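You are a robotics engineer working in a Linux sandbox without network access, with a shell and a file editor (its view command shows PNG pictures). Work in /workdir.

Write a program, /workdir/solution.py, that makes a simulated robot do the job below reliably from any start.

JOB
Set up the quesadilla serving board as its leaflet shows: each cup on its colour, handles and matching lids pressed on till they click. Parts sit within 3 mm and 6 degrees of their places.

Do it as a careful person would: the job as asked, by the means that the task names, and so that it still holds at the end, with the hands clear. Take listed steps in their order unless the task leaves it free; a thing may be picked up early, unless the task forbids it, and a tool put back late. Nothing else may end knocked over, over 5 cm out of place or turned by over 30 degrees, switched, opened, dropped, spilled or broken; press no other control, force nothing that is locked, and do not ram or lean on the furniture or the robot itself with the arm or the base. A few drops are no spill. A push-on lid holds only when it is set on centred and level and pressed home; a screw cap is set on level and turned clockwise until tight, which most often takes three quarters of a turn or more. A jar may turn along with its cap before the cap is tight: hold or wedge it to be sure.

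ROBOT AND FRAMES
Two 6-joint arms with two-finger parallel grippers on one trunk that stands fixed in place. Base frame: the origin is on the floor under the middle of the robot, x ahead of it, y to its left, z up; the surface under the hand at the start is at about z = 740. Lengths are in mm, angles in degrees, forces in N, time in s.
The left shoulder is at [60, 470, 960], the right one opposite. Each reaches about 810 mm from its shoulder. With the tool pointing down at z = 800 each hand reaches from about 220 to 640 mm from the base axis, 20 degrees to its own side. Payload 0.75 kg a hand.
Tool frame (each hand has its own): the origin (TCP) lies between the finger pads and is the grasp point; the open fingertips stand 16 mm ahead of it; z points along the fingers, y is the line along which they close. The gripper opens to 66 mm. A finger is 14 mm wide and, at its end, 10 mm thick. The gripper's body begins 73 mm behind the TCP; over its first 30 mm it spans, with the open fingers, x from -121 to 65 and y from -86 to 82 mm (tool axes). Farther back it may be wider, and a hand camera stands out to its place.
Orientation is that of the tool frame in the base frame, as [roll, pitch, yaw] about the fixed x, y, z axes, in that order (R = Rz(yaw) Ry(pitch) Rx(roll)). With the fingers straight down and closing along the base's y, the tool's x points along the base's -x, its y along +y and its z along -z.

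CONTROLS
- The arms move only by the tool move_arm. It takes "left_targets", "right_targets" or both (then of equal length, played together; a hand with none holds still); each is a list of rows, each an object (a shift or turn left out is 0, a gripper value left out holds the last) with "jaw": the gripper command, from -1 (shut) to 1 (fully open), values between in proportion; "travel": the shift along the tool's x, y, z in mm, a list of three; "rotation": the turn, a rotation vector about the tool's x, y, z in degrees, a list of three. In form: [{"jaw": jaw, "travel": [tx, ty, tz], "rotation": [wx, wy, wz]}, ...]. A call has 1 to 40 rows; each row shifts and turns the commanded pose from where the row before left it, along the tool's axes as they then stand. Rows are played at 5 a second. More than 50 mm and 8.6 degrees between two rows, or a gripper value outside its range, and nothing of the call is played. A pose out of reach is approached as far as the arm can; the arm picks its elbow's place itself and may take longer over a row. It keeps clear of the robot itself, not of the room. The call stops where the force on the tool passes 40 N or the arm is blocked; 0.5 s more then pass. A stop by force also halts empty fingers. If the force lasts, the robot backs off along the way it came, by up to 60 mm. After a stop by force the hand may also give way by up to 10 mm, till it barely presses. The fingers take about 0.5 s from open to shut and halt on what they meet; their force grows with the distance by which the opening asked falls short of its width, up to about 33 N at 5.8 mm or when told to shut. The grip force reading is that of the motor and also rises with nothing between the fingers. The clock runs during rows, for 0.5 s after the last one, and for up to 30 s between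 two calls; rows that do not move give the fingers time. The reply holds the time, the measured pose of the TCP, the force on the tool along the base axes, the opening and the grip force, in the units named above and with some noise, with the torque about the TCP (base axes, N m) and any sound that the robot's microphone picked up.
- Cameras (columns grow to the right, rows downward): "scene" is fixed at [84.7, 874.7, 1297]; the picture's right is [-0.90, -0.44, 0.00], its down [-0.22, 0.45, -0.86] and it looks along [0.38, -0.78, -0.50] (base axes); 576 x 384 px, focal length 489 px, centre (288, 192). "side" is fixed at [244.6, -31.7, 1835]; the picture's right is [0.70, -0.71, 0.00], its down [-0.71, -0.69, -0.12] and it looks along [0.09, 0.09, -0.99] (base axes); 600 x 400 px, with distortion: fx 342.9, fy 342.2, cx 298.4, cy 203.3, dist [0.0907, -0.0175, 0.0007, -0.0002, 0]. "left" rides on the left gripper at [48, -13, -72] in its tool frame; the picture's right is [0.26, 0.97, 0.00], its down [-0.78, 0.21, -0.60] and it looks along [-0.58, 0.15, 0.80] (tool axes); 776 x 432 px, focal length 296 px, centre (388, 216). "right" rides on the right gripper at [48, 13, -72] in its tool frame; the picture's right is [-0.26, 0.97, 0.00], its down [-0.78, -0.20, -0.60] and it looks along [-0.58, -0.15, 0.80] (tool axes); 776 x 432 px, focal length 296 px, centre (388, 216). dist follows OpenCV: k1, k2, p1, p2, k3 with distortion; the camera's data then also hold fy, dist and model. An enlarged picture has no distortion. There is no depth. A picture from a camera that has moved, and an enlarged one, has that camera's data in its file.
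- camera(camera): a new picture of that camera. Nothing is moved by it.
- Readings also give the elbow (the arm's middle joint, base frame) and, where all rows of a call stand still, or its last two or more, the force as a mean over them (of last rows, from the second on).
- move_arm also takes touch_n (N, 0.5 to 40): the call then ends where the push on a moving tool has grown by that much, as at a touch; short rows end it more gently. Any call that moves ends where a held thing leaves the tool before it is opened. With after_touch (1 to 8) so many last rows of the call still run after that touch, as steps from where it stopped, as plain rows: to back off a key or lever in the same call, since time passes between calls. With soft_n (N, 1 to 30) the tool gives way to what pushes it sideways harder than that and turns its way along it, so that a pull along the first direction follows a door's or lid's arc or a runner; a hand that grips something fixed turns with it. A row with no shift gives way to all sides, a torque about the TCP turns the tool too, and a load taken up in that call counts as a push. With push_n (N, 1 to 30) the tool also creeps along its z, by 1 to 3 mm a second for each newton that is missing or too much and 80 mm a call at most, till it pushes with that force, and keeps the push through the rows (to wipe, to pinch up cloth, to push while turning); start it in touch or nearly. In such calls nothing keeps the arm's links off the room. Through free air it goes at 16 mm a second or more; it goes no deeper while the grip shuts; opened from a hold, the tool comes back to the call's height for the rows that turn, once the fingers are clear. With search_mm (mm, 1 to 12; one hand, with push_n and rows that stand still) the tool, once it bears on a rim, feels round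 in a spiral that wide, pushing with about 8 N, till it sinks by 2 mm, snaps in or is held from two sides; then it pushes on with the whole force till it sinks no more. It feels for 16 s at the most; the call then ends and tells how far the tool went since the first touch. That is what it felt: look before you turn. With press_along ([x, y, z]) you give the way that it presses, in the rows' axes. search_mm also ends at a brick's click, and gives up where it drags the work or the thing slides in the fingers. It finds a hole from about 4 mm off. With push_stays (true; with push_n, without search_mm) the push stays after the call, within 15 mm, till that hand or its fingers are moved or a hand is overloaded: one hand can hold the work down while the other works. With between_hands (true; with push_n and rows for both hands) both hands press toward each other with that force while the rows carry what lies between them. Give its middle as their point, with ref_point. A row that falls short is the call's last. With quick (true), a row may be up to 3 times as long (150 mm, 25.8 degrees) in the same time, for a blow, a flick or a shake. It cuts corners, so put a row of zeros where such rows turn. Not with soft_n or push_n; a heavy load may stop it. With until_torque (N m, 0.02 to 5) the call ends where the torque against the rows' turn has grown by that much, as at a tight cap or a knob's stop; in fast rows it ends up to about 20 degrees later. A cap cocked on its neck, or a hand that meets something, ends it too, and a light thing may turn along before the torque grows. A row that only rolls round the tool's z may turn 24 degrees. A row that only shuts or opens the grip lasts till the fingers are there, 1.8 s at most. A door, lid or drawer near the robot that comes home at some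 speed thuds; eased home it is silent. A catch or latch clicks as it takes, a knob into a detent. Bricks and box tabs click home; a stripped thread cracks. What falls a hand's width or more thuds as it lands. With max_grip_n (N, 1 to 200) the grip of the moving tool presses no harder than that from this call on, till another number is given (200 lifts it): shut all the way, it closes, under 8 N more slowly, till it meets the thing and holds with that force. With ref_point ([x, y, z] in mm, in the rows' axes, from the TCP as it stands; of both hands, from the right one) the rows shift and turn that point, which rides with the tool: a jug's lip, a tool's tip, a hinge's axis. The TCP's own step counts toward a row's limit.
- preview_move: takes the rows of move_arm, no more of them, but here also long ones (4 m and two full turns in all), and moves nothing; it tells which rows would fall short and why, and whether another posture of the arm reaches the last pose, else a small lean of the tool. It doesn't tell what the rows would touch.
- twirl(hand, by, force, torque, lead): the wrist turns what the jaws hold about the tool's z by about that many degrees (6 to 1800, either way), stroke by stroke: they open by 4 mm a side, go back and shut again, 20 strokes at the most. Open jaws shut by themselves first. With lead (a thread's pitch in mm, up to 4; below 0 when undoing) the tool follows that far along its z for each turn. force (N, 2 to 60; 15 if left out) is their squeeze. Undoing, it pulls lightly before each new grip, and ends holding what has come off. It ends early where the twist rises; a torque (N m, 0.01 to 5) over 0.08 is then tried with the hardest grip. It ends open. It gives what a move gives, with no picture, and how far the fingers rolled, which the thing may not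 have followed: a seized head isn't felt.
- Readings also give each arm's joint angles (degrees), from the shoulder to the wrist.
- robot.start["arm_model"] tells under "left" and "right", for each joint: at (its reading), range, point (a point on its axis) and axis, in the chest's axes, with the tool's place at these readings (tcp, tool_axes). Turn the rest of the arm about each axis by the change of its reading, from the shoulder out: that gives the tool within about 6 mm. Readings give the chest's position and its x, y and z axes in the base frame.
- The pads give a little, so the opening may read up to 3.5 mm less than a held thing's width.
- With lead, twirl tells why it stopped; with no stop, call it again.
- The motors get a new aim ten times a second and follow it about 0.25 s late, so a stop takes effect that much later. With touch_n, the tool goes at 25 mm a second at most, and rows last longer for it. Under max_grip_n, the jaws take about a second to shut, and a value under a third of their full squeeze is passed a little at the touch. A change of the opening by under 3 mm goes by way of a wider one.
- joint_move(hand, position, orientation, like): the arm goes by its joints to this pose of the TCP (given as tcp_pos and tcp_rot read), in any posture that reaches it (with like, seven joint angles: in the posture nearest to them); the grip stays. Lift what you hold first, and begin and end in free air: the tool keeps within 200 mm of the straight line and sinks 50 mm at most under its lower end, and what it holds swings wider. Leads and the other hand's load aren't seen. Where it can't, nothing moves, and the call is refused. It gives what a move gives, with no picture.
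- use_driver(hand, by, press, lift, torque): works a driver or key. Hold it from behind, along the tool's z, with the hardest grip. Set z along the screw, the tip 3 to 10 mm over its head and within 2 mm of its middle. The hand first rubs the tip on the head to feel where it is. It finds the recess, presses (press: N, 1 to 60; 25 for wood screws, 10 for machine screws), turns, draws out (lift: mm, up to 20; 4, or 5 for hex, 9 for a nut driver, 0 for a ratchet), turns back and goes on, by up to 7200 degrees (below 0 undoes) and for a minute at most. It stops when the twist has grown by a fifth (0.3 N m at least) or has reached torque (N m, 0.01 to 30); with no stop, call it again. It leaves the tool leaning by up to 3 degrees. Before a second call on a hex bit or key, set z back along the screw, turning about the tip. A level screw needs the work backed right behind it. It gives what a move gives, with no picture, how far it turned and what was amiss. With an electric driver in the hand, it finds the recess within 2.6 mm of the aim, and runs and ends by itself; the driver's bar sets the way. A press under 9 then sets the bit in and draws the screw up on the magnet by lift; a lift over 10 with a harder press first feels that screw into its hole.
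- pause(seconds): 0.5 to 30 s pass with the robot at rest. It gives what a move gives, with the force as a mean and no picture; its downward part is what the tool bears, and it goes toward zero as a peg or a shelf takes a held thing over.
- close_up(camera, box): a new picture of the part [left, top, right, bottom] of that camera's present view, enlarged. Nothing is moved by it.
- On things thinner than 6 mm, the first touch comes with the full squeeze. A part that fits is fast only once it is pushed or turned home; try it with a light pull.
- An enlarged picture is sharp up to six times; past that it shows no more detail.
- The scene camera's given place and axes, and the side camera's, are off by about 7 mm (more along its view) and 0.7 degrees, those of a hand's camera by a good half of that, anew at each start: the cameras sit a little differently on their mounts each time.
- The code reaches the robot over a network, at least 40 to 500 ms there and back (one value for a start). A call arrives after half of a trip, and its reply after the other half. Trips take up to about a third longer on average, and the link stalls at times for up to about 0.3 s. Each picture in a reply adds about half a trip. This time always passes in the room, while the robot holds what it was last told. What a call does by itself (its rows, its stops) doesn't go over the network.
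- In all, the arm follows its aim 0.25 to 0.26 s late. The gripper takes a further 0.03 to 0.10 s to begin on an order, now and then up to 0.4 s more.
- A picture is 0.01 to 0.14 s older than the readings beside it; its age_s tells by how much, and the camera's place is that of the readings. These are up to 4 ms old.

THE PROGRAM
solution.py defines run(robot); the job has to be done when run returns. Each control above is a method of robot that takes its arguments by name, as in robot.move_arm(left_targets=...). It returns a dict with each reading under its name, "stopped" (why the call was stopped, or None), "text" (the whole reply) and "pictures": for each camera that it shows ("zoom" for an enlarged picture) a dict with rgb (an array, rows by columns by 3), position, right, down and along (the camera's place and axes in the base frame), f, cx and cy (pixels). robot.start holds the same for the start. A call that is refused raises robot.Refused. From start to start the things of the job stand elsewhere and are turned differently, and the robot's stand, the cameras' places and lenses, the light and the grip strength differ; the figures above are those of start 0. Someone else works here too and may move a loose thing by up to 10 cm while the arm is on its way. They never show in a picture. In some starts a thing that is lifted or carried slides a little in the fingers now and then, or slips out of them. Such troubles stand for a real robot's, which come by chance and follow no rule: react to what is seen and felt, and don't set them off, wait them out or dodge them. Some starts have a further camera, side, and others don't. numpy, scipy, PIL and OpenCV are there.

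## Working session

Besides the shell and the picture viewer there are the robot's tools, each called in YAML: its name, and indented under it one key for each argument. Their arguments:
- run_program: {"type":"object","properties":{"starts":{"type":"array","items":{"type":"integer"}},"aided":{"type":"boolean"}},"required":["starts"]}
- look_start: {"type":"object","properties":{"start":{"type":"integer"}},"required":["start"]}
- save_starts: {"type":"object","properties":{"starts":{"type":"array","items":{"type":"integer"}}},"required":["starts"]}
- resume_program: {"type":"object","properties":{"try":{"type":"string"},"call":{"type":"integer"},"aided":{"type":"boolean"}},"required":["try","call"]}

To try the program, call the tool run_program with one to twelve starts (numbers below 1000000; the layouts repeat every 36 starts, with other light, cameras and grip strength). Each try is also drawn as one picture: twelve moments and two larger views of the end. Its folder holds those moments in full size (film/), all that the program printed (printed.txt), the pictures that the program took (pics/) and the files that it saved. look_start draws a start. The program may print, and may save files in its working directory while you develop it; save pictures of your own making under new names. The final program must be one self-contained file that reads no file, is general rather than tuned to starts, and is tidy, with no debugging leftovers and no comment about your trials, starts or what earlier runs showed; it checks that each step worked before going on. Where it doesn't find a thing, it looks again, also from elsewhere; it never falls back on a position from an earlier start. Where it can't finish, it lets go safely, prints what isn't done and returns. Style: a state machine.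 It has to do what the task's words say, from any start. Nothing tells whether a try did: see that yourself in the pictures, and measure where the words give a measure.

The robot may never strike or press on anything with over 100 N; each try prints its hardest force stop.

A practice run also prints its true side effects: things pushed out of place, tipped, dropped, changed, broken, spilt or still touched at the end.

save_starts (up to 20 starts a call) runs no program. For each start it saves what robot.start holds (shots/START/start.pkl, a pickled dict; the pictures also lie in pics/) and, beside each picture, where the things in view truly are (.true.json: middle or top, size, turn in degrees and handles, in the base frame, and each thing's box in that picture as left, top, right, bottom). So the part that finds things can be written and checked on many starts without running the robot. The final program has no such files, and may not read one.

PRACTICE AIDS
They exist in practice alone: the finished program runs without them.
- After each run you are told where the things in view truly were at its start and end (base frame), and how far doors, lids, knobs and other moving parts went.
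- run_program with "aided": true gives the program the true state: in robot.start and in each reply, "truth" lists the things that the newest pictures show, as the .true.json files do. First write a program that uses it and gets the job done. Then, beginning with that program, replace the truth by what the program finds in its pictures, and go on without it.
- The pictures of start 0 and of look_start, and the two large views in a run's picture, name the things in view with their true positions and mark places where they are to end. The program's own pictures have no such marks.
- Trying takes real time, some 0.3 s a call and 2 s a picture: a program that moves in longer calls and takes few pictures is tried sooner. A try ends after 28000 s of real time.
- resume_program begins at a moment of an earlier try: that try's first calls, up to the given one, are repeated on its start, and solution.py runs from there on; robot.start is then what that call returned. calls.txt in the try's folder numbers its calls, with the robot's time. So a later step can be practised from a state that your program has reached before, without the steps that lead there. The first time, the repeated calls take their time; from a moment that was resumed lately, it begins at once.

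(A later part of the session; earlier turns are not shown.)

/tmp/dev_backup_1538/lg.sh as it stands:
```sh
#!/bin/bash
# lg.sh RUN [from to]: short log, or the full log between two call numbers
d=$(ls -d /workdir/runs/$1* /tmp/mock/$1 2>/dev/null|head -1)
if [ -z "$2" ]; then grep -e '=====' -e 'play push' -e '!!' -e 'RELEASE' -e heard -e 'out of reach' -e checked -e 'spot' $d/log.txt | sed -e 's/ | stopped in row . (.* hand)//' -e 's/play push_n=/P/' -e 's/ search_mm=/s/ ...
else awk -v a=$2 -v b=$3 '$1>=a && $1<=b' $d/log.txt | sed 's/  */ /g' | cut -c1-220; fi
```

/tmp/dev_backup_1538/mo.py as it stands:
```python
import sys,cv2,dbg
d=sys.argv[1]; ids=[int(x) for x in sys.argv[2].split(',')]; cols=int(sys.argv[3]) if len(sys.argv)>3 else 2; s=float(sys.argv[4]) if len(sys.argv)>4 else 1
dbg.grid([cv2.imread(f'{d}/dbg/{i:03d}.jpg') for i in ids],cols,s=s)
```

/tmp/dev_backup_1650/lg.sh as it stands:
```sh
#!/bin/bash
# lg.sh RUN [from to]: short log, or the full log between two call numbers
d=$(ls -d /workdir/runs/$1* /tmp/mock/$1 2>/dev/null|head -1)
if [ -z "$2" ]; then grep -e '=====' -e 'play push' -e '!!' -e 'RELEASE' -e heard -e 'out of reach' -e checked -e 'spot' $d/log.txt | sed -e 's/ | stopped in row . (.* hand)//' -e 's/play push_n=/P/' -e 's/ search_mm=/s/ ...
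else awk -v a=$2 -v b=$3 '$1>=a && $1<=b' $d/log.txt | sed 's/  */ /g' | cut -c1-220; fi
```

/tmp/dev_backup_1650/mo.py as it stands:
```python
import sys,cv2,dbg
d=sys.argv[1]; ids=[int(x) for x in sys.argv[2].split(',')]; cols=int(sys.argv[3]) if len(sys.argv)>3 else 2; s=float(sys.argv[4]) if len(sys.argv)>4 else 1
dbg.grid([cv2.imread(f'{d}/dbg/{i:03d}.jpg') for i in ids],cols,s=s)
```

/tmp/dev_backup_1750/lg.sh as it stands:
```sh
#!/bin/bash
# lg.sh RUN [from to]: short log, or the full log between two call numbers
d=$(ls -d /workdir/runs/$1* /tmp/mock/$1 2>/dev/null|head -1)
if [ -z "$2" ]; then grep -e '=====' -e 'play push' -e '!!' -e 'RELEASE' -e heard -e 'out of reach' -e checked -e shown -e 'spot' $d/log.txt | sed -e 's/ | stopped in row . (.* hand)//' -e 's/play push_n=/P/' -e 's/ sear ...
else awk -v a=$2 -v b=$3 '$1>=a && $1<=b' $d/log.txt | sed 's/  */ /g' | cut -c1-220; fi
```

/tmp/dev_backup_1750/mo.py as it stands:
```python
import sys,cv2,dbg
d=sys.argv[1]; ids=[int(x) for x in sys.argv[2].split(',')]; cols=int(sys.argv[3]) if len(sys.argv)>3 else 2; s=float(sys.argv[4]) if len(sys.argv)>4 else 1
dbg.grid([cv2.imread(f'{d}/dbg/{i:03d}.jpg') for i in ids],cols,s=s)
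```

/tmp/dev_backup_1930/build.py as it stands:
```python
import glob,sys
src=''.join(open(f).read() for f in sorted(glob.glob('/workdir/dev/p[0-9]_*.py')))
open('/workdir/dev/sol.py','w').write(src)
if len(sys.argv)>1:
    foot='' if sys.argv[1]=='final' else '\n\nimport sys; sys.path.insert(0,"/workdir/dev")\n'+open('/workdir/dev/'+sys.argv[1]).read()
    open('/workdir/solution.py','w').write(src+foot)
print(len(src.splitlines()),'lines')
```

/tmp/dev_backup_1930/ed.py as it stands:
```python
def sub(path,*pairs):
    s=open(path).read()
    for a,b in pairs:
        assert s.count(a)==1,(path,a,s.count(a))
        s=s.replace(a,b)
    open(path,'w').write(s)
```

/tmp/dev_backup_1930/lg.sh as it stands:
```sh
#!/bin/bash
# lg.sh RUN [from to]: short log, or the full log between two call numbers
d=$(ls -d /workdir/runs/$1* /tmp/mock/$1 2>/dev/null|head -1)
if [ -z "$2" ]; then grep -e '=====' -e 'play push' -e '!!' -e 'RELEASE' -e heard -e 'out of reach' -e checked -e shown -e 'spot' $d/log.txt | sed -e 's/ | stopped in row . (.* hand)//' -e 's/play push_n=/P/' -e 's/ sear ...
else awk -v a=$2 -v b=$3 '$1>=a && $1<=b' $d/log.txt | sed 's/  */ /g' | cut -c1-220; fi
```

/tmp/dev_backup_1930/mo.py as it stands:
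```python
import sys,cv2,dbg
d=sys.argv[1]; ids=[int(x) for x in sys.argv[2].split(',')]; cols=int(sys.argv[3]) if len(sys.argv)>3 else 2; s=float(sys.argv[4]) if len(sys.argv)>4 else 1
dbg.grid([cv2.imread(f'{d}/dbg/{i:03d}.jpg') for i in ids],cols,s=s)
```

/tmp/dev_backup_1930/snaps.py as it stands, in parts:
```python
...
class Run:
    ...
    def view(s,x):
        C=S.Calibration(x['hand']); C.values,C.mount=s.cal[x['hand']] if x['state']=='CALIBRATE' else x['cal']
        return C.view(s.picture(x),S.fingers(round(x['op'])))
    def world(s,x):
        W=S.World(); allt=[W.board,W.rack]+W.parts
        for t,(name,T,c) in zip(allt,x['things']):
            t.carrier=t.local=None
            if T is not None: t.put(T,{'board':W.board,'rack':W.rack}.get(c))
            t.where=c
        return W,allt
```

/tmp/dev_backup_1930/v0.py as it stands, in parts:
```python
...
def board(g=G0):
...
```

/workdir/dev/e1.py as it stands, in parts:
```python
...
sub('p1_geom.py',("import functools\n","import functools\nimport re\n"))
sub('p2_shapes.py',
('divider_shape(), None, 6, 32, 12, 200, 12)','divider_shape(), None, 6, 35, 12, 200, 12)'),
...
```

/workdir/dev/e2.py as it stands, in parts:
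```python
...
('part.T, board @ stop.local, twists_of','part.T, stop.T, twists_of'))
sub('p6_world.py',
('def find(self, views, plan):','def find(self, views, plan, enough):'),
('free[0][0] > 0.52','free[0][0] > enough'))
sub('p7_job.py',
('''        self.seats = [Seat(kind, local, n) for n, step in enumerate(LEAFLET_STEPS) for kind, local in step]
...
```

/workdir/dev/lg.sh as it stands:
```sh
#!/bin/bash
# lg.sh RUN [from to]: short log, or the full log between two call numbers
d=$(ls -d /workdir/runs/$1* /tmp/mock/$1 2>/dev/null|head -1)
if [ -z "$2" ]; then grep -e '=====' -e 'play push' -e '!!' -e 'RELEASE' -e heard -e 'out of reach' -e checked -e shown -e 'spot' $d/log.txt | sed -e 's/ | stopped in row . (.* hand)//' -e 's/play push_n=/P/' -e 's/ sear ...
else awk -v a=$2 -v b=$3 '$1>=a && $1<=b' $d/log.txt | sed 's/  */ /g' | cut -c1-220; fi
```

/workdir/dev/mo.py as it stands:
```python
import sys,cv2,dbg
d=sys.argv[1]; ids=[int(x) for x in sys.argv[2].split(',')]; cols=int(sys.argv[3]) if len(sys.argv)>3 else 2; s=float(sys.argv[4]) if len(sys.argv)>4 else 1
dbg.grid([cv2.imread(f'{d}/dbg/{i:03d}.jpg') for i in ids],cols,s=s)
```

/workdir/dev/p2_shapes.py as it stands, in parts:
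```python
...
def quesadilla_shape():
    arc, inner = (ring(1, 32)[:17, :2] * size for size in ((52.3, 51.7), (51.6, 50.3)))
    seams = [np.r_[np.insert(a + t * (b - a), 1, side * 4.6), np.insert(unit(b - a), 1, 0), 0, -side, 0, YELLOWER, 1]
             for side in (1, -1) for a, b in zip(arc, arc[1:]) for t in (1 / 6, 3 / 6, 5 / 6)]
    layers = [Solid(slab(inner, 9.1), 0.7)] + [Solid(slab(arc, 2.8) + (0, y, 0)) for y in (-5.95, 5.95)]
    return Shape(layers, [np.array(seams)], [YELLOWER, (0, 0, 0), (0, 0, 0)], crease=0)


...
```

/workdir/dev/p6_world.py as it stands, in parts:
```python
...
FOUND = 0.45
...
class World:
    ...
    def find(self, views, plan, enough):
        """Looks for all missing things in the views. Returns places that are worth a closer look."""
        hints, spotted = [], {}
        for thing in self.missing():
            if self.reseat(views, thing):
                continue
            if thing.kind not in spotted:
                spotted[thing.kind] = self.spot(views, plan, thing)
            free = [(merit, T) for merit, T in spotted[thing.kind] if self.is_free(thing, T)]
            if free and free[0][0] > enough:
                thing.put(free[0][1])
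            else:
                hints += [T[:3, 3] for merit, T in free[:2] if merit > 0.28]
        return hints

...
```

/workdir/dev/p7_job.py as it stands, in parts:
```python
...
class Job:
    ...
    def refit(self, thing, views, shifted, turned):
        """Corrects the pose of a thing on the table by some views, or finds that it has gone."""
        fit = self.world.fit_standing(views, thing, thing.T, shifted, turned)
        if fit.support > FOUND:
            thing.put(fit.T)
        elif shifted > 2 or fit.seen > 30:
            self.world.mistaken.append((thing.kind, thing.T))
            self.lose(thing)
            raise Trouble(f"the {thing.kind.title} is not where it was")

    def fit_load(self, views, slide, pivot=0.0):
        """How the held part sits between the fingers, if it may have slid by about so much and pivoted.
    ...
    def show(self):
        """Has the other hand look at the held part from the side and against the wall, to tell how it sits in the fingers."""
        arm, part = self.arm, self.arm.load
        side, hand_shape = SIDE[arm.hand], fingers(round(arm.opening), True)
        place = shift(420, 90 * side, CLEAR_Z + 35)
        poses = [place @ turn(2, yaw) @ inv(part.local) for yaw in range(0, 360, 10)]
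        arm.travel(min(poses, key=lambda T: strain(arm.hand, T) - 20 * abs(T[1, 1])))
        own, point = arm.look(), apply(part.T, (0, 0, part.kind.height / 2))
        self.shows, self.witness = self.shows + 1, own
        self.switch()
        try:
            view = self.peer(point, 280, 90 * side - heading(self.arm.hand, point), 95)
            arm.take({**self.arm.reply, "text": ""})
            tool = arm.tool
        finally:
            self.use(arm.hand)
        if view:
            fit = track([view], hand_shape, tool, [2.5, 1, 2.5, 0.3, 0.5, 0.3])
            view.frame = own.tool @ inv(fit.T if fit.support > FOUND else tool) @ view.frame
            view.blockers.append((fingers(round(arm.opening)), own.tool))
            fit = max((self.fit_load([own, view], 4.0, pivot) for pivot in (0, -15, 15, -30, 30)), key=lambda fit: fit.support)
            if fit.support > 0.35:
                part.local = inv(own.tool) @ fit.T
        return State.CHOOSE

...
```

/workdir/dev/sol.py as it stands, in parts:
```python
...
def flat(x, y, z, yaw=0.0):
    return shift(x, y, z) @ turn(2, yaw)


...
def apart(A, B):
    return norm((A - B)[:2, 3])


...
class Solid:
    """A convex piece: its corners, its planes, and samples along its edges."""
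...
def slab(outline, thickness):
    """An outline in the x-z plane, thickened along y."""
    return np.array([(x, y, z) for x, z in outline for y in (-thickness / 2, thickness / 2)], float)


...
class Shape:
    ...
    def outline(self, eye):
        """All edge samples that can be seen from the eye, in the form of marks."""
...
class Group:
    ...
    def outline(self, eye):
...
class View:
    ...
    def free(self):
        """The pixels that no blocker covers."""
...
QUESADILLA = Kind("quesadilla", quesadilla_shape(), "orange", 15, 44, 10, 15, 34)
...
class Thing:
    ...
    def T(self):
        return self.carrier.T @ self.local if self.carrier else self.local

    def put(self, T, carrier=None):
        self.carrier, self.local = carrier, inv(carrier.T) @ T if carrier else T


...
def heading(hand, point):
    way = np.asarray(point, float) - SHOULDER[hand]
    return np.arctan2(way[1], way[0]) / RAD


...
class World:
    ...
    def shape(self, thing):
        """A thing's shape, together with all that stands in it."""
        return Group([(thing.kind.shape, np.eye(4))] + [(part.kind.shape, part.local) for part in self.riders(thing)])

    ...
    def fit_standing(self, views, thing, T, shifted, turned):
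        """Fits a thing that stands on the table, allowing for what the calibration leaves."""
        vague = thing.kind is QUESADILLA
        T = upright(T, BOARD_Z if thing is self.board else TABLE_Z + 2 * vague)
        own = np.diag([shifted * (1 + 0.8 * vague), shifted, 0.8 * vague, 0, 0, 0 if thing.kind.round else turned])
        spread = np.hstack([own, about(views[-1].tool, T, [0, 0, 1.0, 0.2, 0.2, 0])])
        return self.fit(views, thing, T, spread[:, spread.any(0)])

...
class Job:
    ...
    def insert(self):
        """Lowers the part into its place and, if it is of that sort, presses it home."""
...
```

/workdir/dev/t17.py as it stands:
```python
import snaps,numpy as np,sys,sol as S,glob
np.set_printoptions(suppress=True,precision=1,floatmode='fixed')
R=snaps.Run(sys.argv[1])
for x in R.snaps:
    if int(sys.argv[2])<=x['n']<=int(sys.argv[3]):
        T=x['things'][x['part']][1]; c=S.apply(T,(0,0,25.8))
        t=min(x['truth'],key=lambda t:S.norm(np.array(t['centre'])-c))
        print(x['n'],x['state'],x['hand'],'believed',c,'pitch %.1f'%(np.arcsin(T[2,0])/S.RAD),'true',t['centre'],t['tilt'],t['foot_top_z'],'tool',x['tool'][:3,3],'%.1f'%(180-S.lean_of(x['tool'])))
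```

```bash
cd /workdir/dev; python t17.py /workdir/runs/023_start45 645 700; python t17.py /workdir/runs/023_start44 505 585;  bash lg.sh 023_start44 545 580 | cut -c1-170
```

```text
509 CHECK left believed [360.5 -24.9 773.8] pitch -0.1 true [364.0, -22.0, 790.0] 0 [748.0, 832.0] tool [362.7 -18.4 895.1] 8.1
513 CHECK left believed [360.2 -24.9 773.9] pitch -0.0 true [364.0, -22.0, 790.0] 0 [748.0, 832.0] tool [361.2 -32.8 883.0] 7.6
515 APPROACH left believed [597.6 434.1 767.1] pitch 0.0 true [598.0, 438.0, 766.0] 0 [740.0, 791.0] tool [570.7 432.4 864.6] 0.2
517 APPROACH left believed [598.5 434.6 765.9] pitch 0.0 true [598.0, 438.0, 766.0] 0 [740.0, 791.0] tool [599.4 433.5 824.4] 0.4
525 SHOW left believed [423.4  87.9 910.5] pitch 0.3 true [427.0, 91.0, 903.0] 1 [877.0, 930.0] tool [425.8  87.9 935.9] 0.7
529 SHOW right believed [423.4  87.9 910.5] pitch 0.3 true [427.0, 90.0, 904.0] 1 [877.0, 930.0] tool [ 436.1 -112.7  922.0] 80.9
534 ALIGN left believed [421.7  90.6 867.3] pitch -0.2 true [425.0, 94.0, 868.0] 0 [842.0, 894.0] tool [423.8  90.7 900.7] 1.0
536 ALIGN left believed [421.5  92.0 834.5] pitch -0.0 true [425.0, 95.0, 836.0] 0 [810.0, 861.0] tool [423.6  92.1 867.9] 1.2
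540 INSERT left believed [422.0  91.7 794.1] pitch -0.1 true [425.0, 94.0, 795.0] 0 [769.0, 821.0] tool [424.1  91.7 827.5] 1.1
547 CHECK left believed [421.5  91.5 790.6] pitch 0.0 true [424.0, 95.0, 790.0] 0 [764.0, 815.0] tool [431.5  64.9 881.0] 12.4
549 CHECK left believed [421.9  91.2 789.7] pitch 0.0 true [424.0, 95.0, 790.0] 0 [764.0, 815.0] tool [442.4  88.1 923.9] 8.0
551 APPROACH left believed [599.4 316.2 767.3] pitch -0.0 true [600.0, 318.0, 770.0] 0 [744.0, 795.0] tool [566.1 315.9 861.9] 8.3
553 APPROACH left believed [602.2 315.2 766.9] pitch -0.0 true [600.0, 318.0, 770.0] 0 [744.0, 795.0] tool [600.1 315.8 825.7] 7.8
561 SHOW left believed [419.8  90.4 907.3] pitch -0.2 true [420.0, 93.0, 910.0] 0 [884.0, 936.0] tool [422.6  90.4 935.8] 8.0
565 SHOW right believed [419.8  90.4 907.3] pitch -0.2 true [420.0, 92.0, 910.0] 0 [884.0, 936.0] tool [ 432.1 -109.8  919.8] 81.0
570 ALIGN left believed [420.6 121.1 866.4] pitch 0.2 true [429.0, 124.0, 868.0] 13 [831.0, 905.0] tool [437.8 121.2 891.6] 5.4
572 ALIGN left believed [423.0 120.2 835.1] pitch 0.2 true [432.0, 123.0, 836.0] 13 [799.0, 873.0] tool [440.1 120.4 860.3] 5.3
576 INSERT left believed [419.5 118.6 798.4] pitch 0.3 true [428.0, 122.0, 800.0] 12 [763.0, 836.0] tool [436.7 118.8 823.6] 5.3
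545 move l 3 [394.5 91.9 894.3] err [ 0.6 -1.6 1.5] 0.3 Fz -0.6 op 66.0 
545 -- CHECK
546 move l 16 [431.6 65.8 880.0] err [-0.3 -1.0 0.9] 0.4 Fz -1.1 op 66.0 
547 fit 156 board sup 0.61 seen 451 share 0.60 d [ 0.4 0.3 -0.1 -0.0 -0.1 -0.2] at [422.1 80.6 763.9]
548 move l 9 [441.6 89.0 920.9] err [ 0.8 -1.1 3.0] 0.2 Fz 0.1 op 66.0 
549 fit 157 board sup 0.65 seen 499 share 0.69 d [-0.1 -0.3 -0.2 0.0 0.0 0.1] at [421.8 80.7 763.8]
549 fit 158 quesadilla sup 0.90 seen 356 share 0.89 d [-0.3 -1.0 -0.2 0.0 0.0 0.2] at [421.9 92.2 763.6]
549 fit 159 quesadilla sup 0.90 seen 357 share 0.89 d [-0.3 -1.0 -0.7 0.1 0.0 0.2] at [422.0 92.2 763.1]
549 checked quesadilla [-0.3 -1.0 -0.2 0.0 0.0 0.2] ok TRUE [-0.8 0.5 0.1] yaw 0 tilt 0
549 ===== quesadilla from [599.4 316.2 741.5] to [-39.5 0.0] left cost 4.8 lean 8 open 25
550 move l 11 [564.8 316.3 860.3] err [ 1.2 -0.2 1.5] 0.4 Fz 2.2 op 66.0 
551 fit 160 quesadilla sup 0.70 seen 208 share 1.00 d [ 2.7 -0.9 -0.9 0.2 0.0 0.7] at [602.2 315.3 741.1]
552 move l 4 [601.7 315.1 826.3] err [-1.5 0.7 -0.8] 0.4 Fz -0.6 op 66.0 
553 fit 161 quesadilla sup 0.65 seen 368 share 0.89 d [-0.9 -0.3 -0.1 0.1 0.0 -0.2] at [601.3 315.1 741.9]
553 -- GRASP
554 move l 3 [602.2 314.9 815.2] err [ 1.3 -0.4 -0.9] 0.5 Fz 1.4 op 38.5 
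555 move l 4 [603.3 314.9 800.3] err [-1.4 -0.8 -0.0] 0.5 Fz 2.4 op 24.7 
556 move l 3 [603.3 314.9 795.3] err [0.7 1.6 1.3] 0.4 Fz 2.7 op 24.7 
557 play max_grip_n=15 [604.0 316.1 796.2] op 13.1 grip 15.8 F [0.4 0.5 0.8] 
558 move l 3 [604.0 316.1 804.2] err [-0.5 0.5 0.9] 0.2 Fz -3.8 op 13.1 
559 move l 5 [604.0 316.1 841.2] err [-0.4 -0.7 0.4] 0.3 Fz -4.2 op 13.1 
559 -- SHOW
560 move l 15 [422.8 90.0 937.4] err [-0.3 0.4 -1.5] 0.3 Fz -1.1 op 13.1 
562 move r 1 [ 340.9 -502.1 1031.3] err [ 1.0 -1.0 2.9] 0.6 Fz -2.8 op 66.0 
564 move r 26 [ 432.6 -109.2 919.2] err [-0.4 -0.7 0.5] 0.5 Fz 2.6 op 66.0 
566 move r 26 [ 340.0 -500.0 1030.0] err [-1.1 -0.4 1.3] 0.5 Fz -2.4 op 66.0 
566 fingers sup 0.81 seen 88 [-1.1 -0.2 -1.7 0.1 0.2 0.0]
566 fit 162 quesadilla sup 0.65 seen 185 share 0.63 d [-2.1 -0.2 0.9 -0.3 1.2 0.1] at [417.6 90.3 882.4]
566 fit 163 quesadilla sup 0.64 seen 184 share 0.62 d [-13.4 -0.3 3.1 -0.3 7.9 0.1] at [417.6 90.2 882.4]
566 fit 164 quesadilla sup 0.65 seen 183 share 0.64 d [ 9.4 -0.1 1.7 -0.2 -6.0 0.1] at [417.6 90.4 882.5]
566 fit 165 quesadilla sup 0.65 seen 182 share 0.61 d [-23.6 -0.3 8.1 -0.4 16.3 0.2] at [417.8 90.2 882.3]
566 fit 166 quesadilla sup 0.64 seen 186 share 0.66 d [ 20.3 -0.1 5.4 -0.2 -16.6 0.1] at [417.6 90.4 882.5]
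566 shown quesadilla [ -1.9 -0.3 0.8 -0.4 -13.7 0.0]
566 -- ALIGN
567 move l 1 [423.0 89.2 935.6] err [ 0.4 -1.9 3.9] 0.6 Fz -1.7 op 13.1 
569 move l 6 [438.5 120.3 891.2] err [-0.6 0.6 0.4] 0.2 Fz 2.3 op 13.1 
570 fit 167 board sup 0.70 seen 443 share 0.57 d [-0.2 -0.0 0.5 0.0 0.2 0.0] at [421.8 80.9 764.5]
571 move l 4 [438.4 120.5 860.5] err [ 1.8 -0.2 -0.3] 0.2 Fz 1.5 op 13.1 
572 fit 168 board sup 0.67 seen 371 share 0.48 d [0.2 0.1 0.7 0.0 0.1 0.1] at [421.8 80.7 764.7]
573 move l 2 [438.4 120.3 855.7] err [ 0.3 -0.6 -0.2] 0.3 Fz 1.7 op 13.1 
573 -- INSERT
574 move l 2 [438.4 120.3 852.7] err [ 0.1 -0.7 1.0] 0.3 Fz 1.7 op 13.1 
575 move l 12 [438.4 120.3 819.7] err [-1.7 -1.4 3.8] 0.4 Fz 8.9 op 13.2 
576 fit 169 board sup 0.71 seen 296 share 0.37 d [-0.1 0.1 0.6 -0.0 0.1 0.0] at [421.9 80.8 764.6]
577 move l 3 [438.5 120.4 816.6] err [-0.4 -2.7 4.7] 0.5 Fz 7.9 op 13.1 
578 play push_n=3 [438.7 117.8 821.3] op 13.1 grip 15.5 F [-4.8 2.4 4.5] 
578 !! INSERT: the quesadilla does not go down into its place
578 -- RECOVER
580 move l 3 [438.9 117.8 829.3] err [ 5.0 -0.8 6.1] 0.9 Fz -4.5 op 13.1 Traceback (most recent call last):
  File "/workdir/dev/t17.py", line 6, in <module>
    T=x['things'][x['part']][1]; c=S.apply(T,(0,0,25.8))
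                                   ~~~~~~~^^^^^^^^^^^^^^
  File "/workdir/dev/sol.py", line 58, in apply
    return np.asarray(points, float) @ T[:3, :3].T + T[:3, 3]
                                       ~^^^^^^^^
TypeError: 'NoneType' object is not subscriptable
```

```bash
cd /workdir/dev; python mo.py /workdir/runs/023_start44 162,166 1 1; grep -h -B6 'shown quesadilla' /workdir/runs/023_start45/log.txt | sed 's/  */ /g' | cut -c1-150
```

```text
666 fingers sup 0.85 seen 128 [ 2.1 -0.1 -1.2 0.1 0.0 -0.0]
666 fit 190 quesadilla sup 0.79 seen 199 share 0.68 d [ 1.2 -0.1 -1.1 -0.3 -2.7 0.3] at [416.9 89.1 882.0]
666 fit 191 quesadilla sup 0.78 seen 201 share 0.68 d [12.8 -0.1 1.2 -0.4 -9.8 0.1] at [416.8 89.2 881.9]
666 fit 192 quesadilla sup 0.80 seen 201 share 0.70 d [-10.4 -0.0 -0.3 -0.3 7.8 0.4] at [416.8 89.1 882.0]
666 fit 193 quesadilla sup 0.54 seen 218 share 0.79 d [ 2.8 -0.3 4.9 -0.2 -2.8 -0.2] at [435.3 89.4 890.8]
666 fit 194 quesadilla sup 0.78 seen 202 share 0.71 d [-21.5 -0.0 3.4 -0.2 17.6 0.4] at [416.7 89.1 882.0]
666 shown quesadilla [ 1.3 -0.0 -1.0 -0.3 -7.2 0.3]
--
697 fingers sup 0.68 seen 128 [ 1.2 -0.1 -1.2 -0.0 -0.0 -0.3]
697 fit 200 quesadilla sup 0.78 seen 196 share 0.69 d [ 2.2 -0.2 -0.7 -0.4 0.3 0.4] at [416.5 89.4 883.6]
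697 fit 201 quesadilla sup 0.78 seen 194 share 0.67 d [ 13.7 -0.2 1.3 -0.5 -10.2 0.3] at [416.6 89.4 883.5]
697 fit 202 quesadilla sup 0.78 seen 202 share 0.72 d [-9.4 -0.3 0.2 -0.4 7.8 0.6] at [416.5 89.4 883.6]
697 fit 203 quesadilla sup 0.54 seen 222 share 0.80 d [ 3.8 -0.3 5.4 -0.0 -1.7 -0.2] at [434.8 89.6 892.9]
697 fit 204 quesadilla sup 0.78 seen 204 share 0.75 d [-20.5 -0.3 4.1 -0.4 15.2 0.8] at [416.6 89.4 883.5]
697 shown quesadilla [ 2.3 -0.3 -0.7 -0.5 -7.2 0.6]
--
738 fingers sup 0.75 seen 130 [ 1.3 -0.0 -1.7 -0.0 0.2 -0.2]
738 fit 211 quesadilla sup 0.80 seen 191 share 0.71 d [-1.7 0.3 -1.6 0.4 0.2 0.4] at [418.8 87.1 884.0]
738 fit 212 quesadilla sup 0.79 seen 188 share 0.69 d [-12.9 0.2 -0.1 0.3 9.2 0.3] at [418.7 87.0 884.0]
738 fit 213 quesadilla sup 0.79 seen 190 share 0.74 d [ 9.5 0.3 -0.2 0.4 -8.4 0.5] at [418.7 87.1 884.1]
738 fit 214 quesadilla sup 0.79 seen 187 share 0.67 d [-23.4 -0.0 4.3 0.2 16.5 0.2] at [418.7 86.8 883.9]
738 fit 215 quesadilla sup 0.78 seen 168 share 0.83 d [19.9 -0.0 4.2 -0.0 -5.0 0.5] at [418.7 86.8 884.2]
738 shown quesadilla [-1.7 0.3 -1.6 0.4 0.2 0.4]
```

View /tmp/m.png

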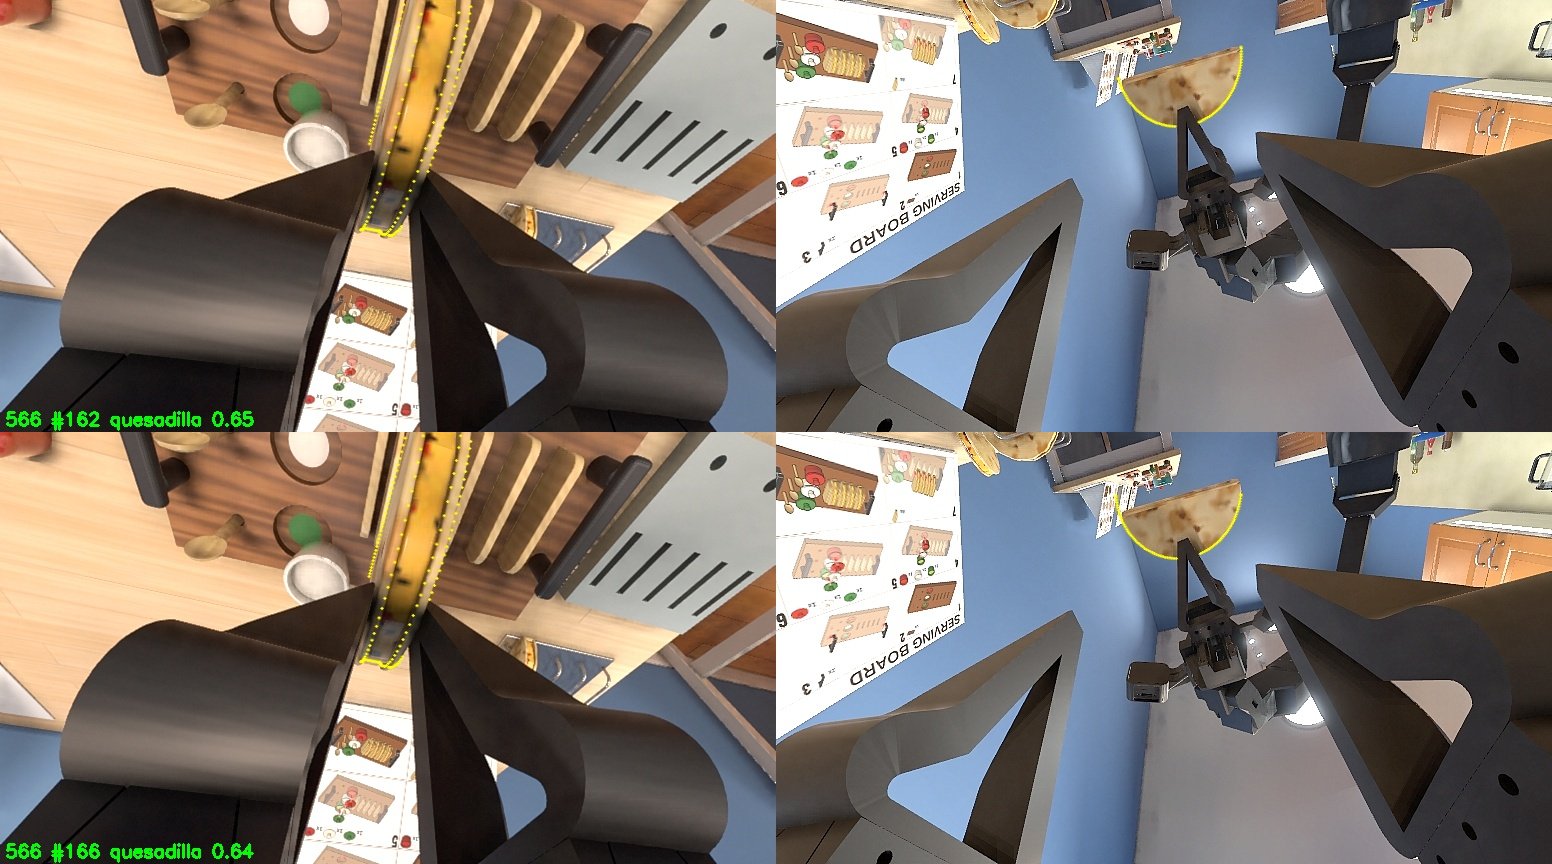

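```bash
cd /workdir/dev; cat > /tmp/t.py <<'E'
import sys; sys.path.insert(0,'/workdir/dev')
import sol as S, numpy as np
for z in (-40,-25,-15,-8,-3,0,2,5,26):
    m=S.QUESADILLA.shape.outline(np.array([0,280,z],float)); print(z,len(m),((m[:,2]<0.8)&(abs(m[:,3])>0.9)).sum())
E
python /tmp/t.py
for k in board rack; do echo $k; cat /workdir/runs/02[0-3]_*/log.txt | grep -E "fit [0-9]+ $k " | awk '{s=int($6*20)/20; c[s]++} END{for(k in c) print k,c[k]}' | sort -n | tr '\n' ';'; echo; done
grep -E "fit [0-9]+ (board|rack) sup 0.([0-3]|4[0-7])" /workdir/runs/02[0-3]_*/log.txt | sed 's/  */ /g; s/.workdir.runs.//; s/.log.txt//' | cut -c1-130
```

```text
-40 148 52
-25 146 52
-15 86 0
-8 82 0
-3 82 0
0 82 0
2 132 52
5 132 52
26 132 52
board
0.4 3;0.45 13;0.5 79;0.55 290;0.6 533;0.65 562;0.7 397;0.75 274;0.8 192;0.85 108;0.9 47;0.95 19;
rack
0 13;0.2 1;0.55 1;0.6 1;0.65 2;0.7 24;0.75 83;0.8 150;0.85 169;0.9 47;
023_start46:1004 fit 338 board sup 0.45 seen 443 share 0.60 d [ 0.2 -0.7 0.6 0.1 -0.1 0.2] at [399.3 -67.1 764.6]
023_start48:456 fit 132 board sup 0.42 seen 176 share 0.35 d [ 0.9 -0.7 0.8 -0.2 0.1 0.4] at [388.2 -93.4 764.8]
023_start49:432 fit 127 board sup 0.46 seen 69 share 0.13 d [ 0.2 0.2 -0.4 0.0 0.0 -0.1] at [390.0 26.3 763.6]
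023_start49:666 fit 233 rack sup 0.00 seen 0 share 0.00 d [0.0 0.0 0.0 0.0 0.0 0.0] at [375.6 316.6 740.0]
023_start49:684 fit 246 rack sup 0.00 seen 0 share 0.00 d [0.0 0.0 0.0 0.0 0.0 0.0] at [379.9 318.4 740.0]
023_start49:808 fit 306 rack sup 0.00 seen 0 share 0.00 d [0.0 0.0 0.0 0.0 0.0 0.0] at [383.0 317.3 740.0]
023_start49:826 fit 319 rack sup 0.00 seen 0 share 0.00 d [0.0 0.0 0.0 0.0 0.0 0.0] at [381.9 319.7 740.0]
023_start49:844 fit 332 rack sup 0.00 seen 0 share 0.00 d [0.0 0.0 0.0 0.0 0.0 0.0] at [382.0 319.9 740.0]
023_start49:862 fit 345 rack sup 0.00 seen 0 share 0.00 d [0.0 0.0 0.0 0.0 0.0 0.0] at [382.1 319.5 740.0]
023_start49:880 fit 358 rack sup 0.00 seen 0 share 0.00 d [0.0 0.0 0.0 0.0 0.0 0.0] at [382.2 319.7 740.0]
023_start49:898 fit 371 rack sup 0.00 seen 0 share 0.00 d [0.0 0.0 0.0 0.0 0.0 0.0] at [381.9 319.9 740.0]
023_start49:916 fit 384 rack sup 0.00 seen 0 share 0.00 d [0.0 0.0 0.0 0.0 0.0 0.0] at [382.1 320.1 740.0]
023_start49:934 fit 397 rack sup 0.00 seen 0 share 0.00 d [0.0 0.0 0.0 0.0 0.0 0.0] at [382.0 319.9 740.0]
023_start49:952 fit 410 rack sup 0.00 seen 0 share 0.00 d [0.0 0.0 0.0 0.0 0.0 0.0] at [382.0 319.9 740.0]
023_start49:970 fit 423 rack sup 0.00 seen 0 share 0.00 d [0.0 0.0 0.0 0.0 0.0 0.0] at [382.1 320.0 740.0]
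023_start49:988 fit 436 rack sup 0.00 seen 0 share 0.00 d [0.0 0.0 0.0 0.0 0.0 0.0] at [381.9 319.9 740.0]
023_start50:491 fit 139 board sup 0.47 seen 357 share 0.59 d [ 0.1 0.2 -0.4 0.0 -0.0 -0.0] at [403.1 15.8 763.6]
023_start50:769 fit 226 board sup 0.45 seen 605 share 0.92 d [ 0.3 -0.0 -0.1 0.0 0.0 -0.0] at [403.2 15.5 763.9]
023_start51:274 fit 107 board sup 0.42 seen 115 share 0.21 d [-0.1 -0.3 1.0 -0.1 0.2 0.1] at [403.7 29.6 765.0]
023_start51:303 fit 121 rack sup 0.22 seen 135 share 0.26 d [ 0.2 -0.0 0.5 0.0 0.0 0.1] at [385.6 290.6 740.5]
023_start52:610 fit 245 board sup 0.43 seen 103 share 0.19 d [-0.1 0.7 -0.0 -0.0 0.0 -0.1] at [386.9 8.0 764.0]
```

```bash
cd /workdir/dev; bash lg.sh 023_start49 662 668; python mo.py /workdir/runs/023_start49 233,246 2 1
cat > t20.py <<'E'
import snaps,sys,glob,numpy as np,sol as S
rng=np.random.default_rng(0); out=[]
for p in ['023_start51','023_start44','022_start38','022_start41','023_start52']:
    R=snaps.Run('/workdir/runs/'+p); xs=[x for x in R.snaps if x['state'] in('ALIGN','CHECK','INSERT') and x['things'][0][1] is not None]
    for i in rng.permutation(len(xs))[:30]:
        x=xs[i]; W,allt=R.world(x); v=R.view(x); T=W.board.T
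        a=W.fit_standing([v],W.board,T,3,2)
        if a.seen<30: continue
        d=rng.uniform(8,100); t=rng.uniform(0,6.3); B=T@S.flat(d*np.cos(t),d*np.sin(t),0,rng.normal()*3); W.board.put(B)
        b=W.fit_standing([v],W.board,B,3,2)
        if S.apart(b.T,a.T)>3: out.append((a.support,b.support,b.seen,d))
o=np.array(out); print(len(o),np.percentile(o[:,0],[0,5,25,50]).round(2),np.percentile(o[:,1],[25,50,75,90,95,100]).round(2)); print(o[np.argsort(-o[:,1])[:12]].round(2))
E
time python t20.py
```

```text
662 move r 26 [ 340.0 -500.0 1030.0] err [-0.7 -0.4 1.5] 0.4 Fz -3.6 op 65.8 
662 fingers sup 0.89 seen 129 [-0.2 -0.0 -1.4 -0.1 0.5 -0.1]
662 fit 226 spoon sup 0.89 seen 116 share 0.52 d [-1.0 -0.0 0.2 -0.2 1.5 -4.1] at [417.3 91.4 881.4]
662 fit 227 spoon sup 0.86 seen 117 share 0.52 d [-14.0 0.1 2.1 -0.2 16.3 -3.4] at [417.4 91.5 881.3]
662 fit 228 spoon sup 0.88 seen 116 share 0.52 d [ 12.0 -0.1 1.5 -0.1 -13.4 -3.0] at [417.2 91.3 881.5]
662 fit 229 spoon sup 0.58 seen 123 share 0.54 d [-28.9 0.0 -0.9 0.2 28.3 0.1] at [419.1 91.5 872.6]
662 fit 230 spoon sup 0.63 seen 121 share 0.53 d [ 26.9 0.3 0.9 -0.0 -27.8 0.7] at [416.7 91.7 875.6]
662 shown spoon [-1.0 0.2 0.2 0.1 1.5 0.0]
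662 -- ALIGN
663 move l 1 [415.5 89.3 941.9] err [-0.0 -0.2 0.4] 0.2 Fz -1.4 op 6.4 
665 move l 19 [296.0 309.4 900.0] err [ 1.2 -1.7 1.3] 0.6 Fz 2.3 op 6.4 
666 fit 231 spoon sup 0.93 seen 39 share 0.34 d [ 0.3 0.0 0.7 0.1 -0.2 5.6] at [296.9 311.7 843.0]
666 fit 232 spoon sup 0.93 seen 40 share 0.34 d [-1.4 -0.3 2.4 -0.1 0.8 3.4] at [297.2 310.1 844.7]
666 fit 233 rack sup 0.00 seen 0 share 0.00 d [0.0 0.0 0.0 0.0 0.0 0.0] at [375.6 316.6 740.0]
666 !! ALIGN: the rack is not where it was
666 -- RECOVER
667 -- SHOW
668 move l 1 [297.2 308.0 906.6] err [ 0.1 0.9 -1.3] 0.5 Fz -3.0 op 6.4 
135 [0.42 0.55 0.64 0.71] [0.15 0.2  0.27 0.36 0.43 0.6 ]
[[  0.89   0.6  118.58  16.18]
 [  0.86   0.53 150.37  13.39]
 [  0.98   0.52  70.    71.6 ]
 [  0.84   0.49 362.52  36.54]
 [  0.95   0.49 117.84  41.58]
 [  0.98   0.47  17.    52.44]
 [  0.48   0.46 110.3    9.35]
 [  0.89   0.42 258.07  30.67]
 [  0.64   0.41 152.3   52.58]
 [  0.84   0.41  17.5   71.24]
 [  0.63   0.38 110.47  75.07]
 [  0.42   0.38 122.78  20.43]]
real	0m29.892s
user	0m56.083s
sys	0m0.807s
```

View /tmp/m.png

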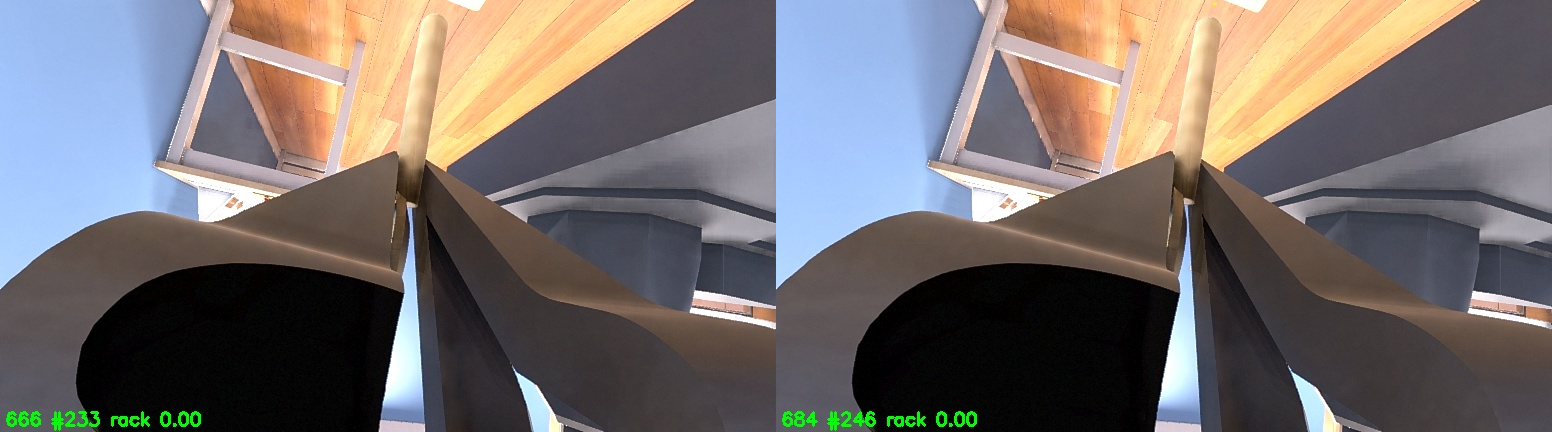

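```bash
cd /workdir/dev; cat > e.py <<'E'
from ed import sub
sub('p2_shapes.py',("layers = [Solid(slab(inner, 9.1), 0.7)] +","layers = [Solid(slab(inner.clip((-99, 0.6)), 9.1), 0.7)] +"))
sub('p7_job.py',("heading(self.arm.hand, point), 95)","heading(self.arm.hand, point), 90)"),
("""            fit = max((self.fit_load([own, view], 4.0, pivot) for pivot in (0, -15, 15, -30, 30)), key=lambda fit: fit.support)
""","""            fits = {pivot: self.fit_load([own, view], 4.0, pivot) for pivot in (0, -15, 15, -30, 30)}
            fit = fits[max(fits, key=lambda pivot: fits[pivot].support - 0.002 * abs(pivot))]
"""),
("""        fit = self.world.fit_standing(views, thing, thing.T, shifted, turned)
        if fit.support > FOUND:
            thing.put(fit.T)
        elif shifted > 2 or fit.seen > 30:
""","""        fit = self.world.fit_standing(views, thing, thing.T, shifted, turned)
        if fit.support < FOUND + 0.1:
            wide = self.world.fit_standing(views, thing, thing.T, shifted + 5, turned + 3)
            fit = wide if wide.support > max(fit.support + 0.12, FOUND + 0.05) else fit
        if fit.support > FOUND - 0.06 * (thing is self.world.board):
            thing.put(fit.T)
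        elif fit.seen > 30 or shifted > 2 and not self.arm.load:
"""))
sub('p6_world.py',("if free and free[0][0] > enough:","if free and free[0][0] > enough * (0.7 if thing is self.board else 1):"))
E
python e.py; python build.py x1.py; python /tmp/t.py | tr '\n' ';'; OMP_NUM_THREADS=1 timeout 500 python mock.py 3 2>&1 | tail -5
```

```text
1920 lines
-40 138 54;-25 138 54;-15 138 54;-8 138 54;-3 84 2;0 82 0;2 132 52;5 132 52;26 132 52;366 GRASP: the fingers missed the red lid
441 GRASP: the fingers missed the green lid
662 GRASP: the hand does not get to the quesadilla
start 3 {} DONE 917 calls 122s
```

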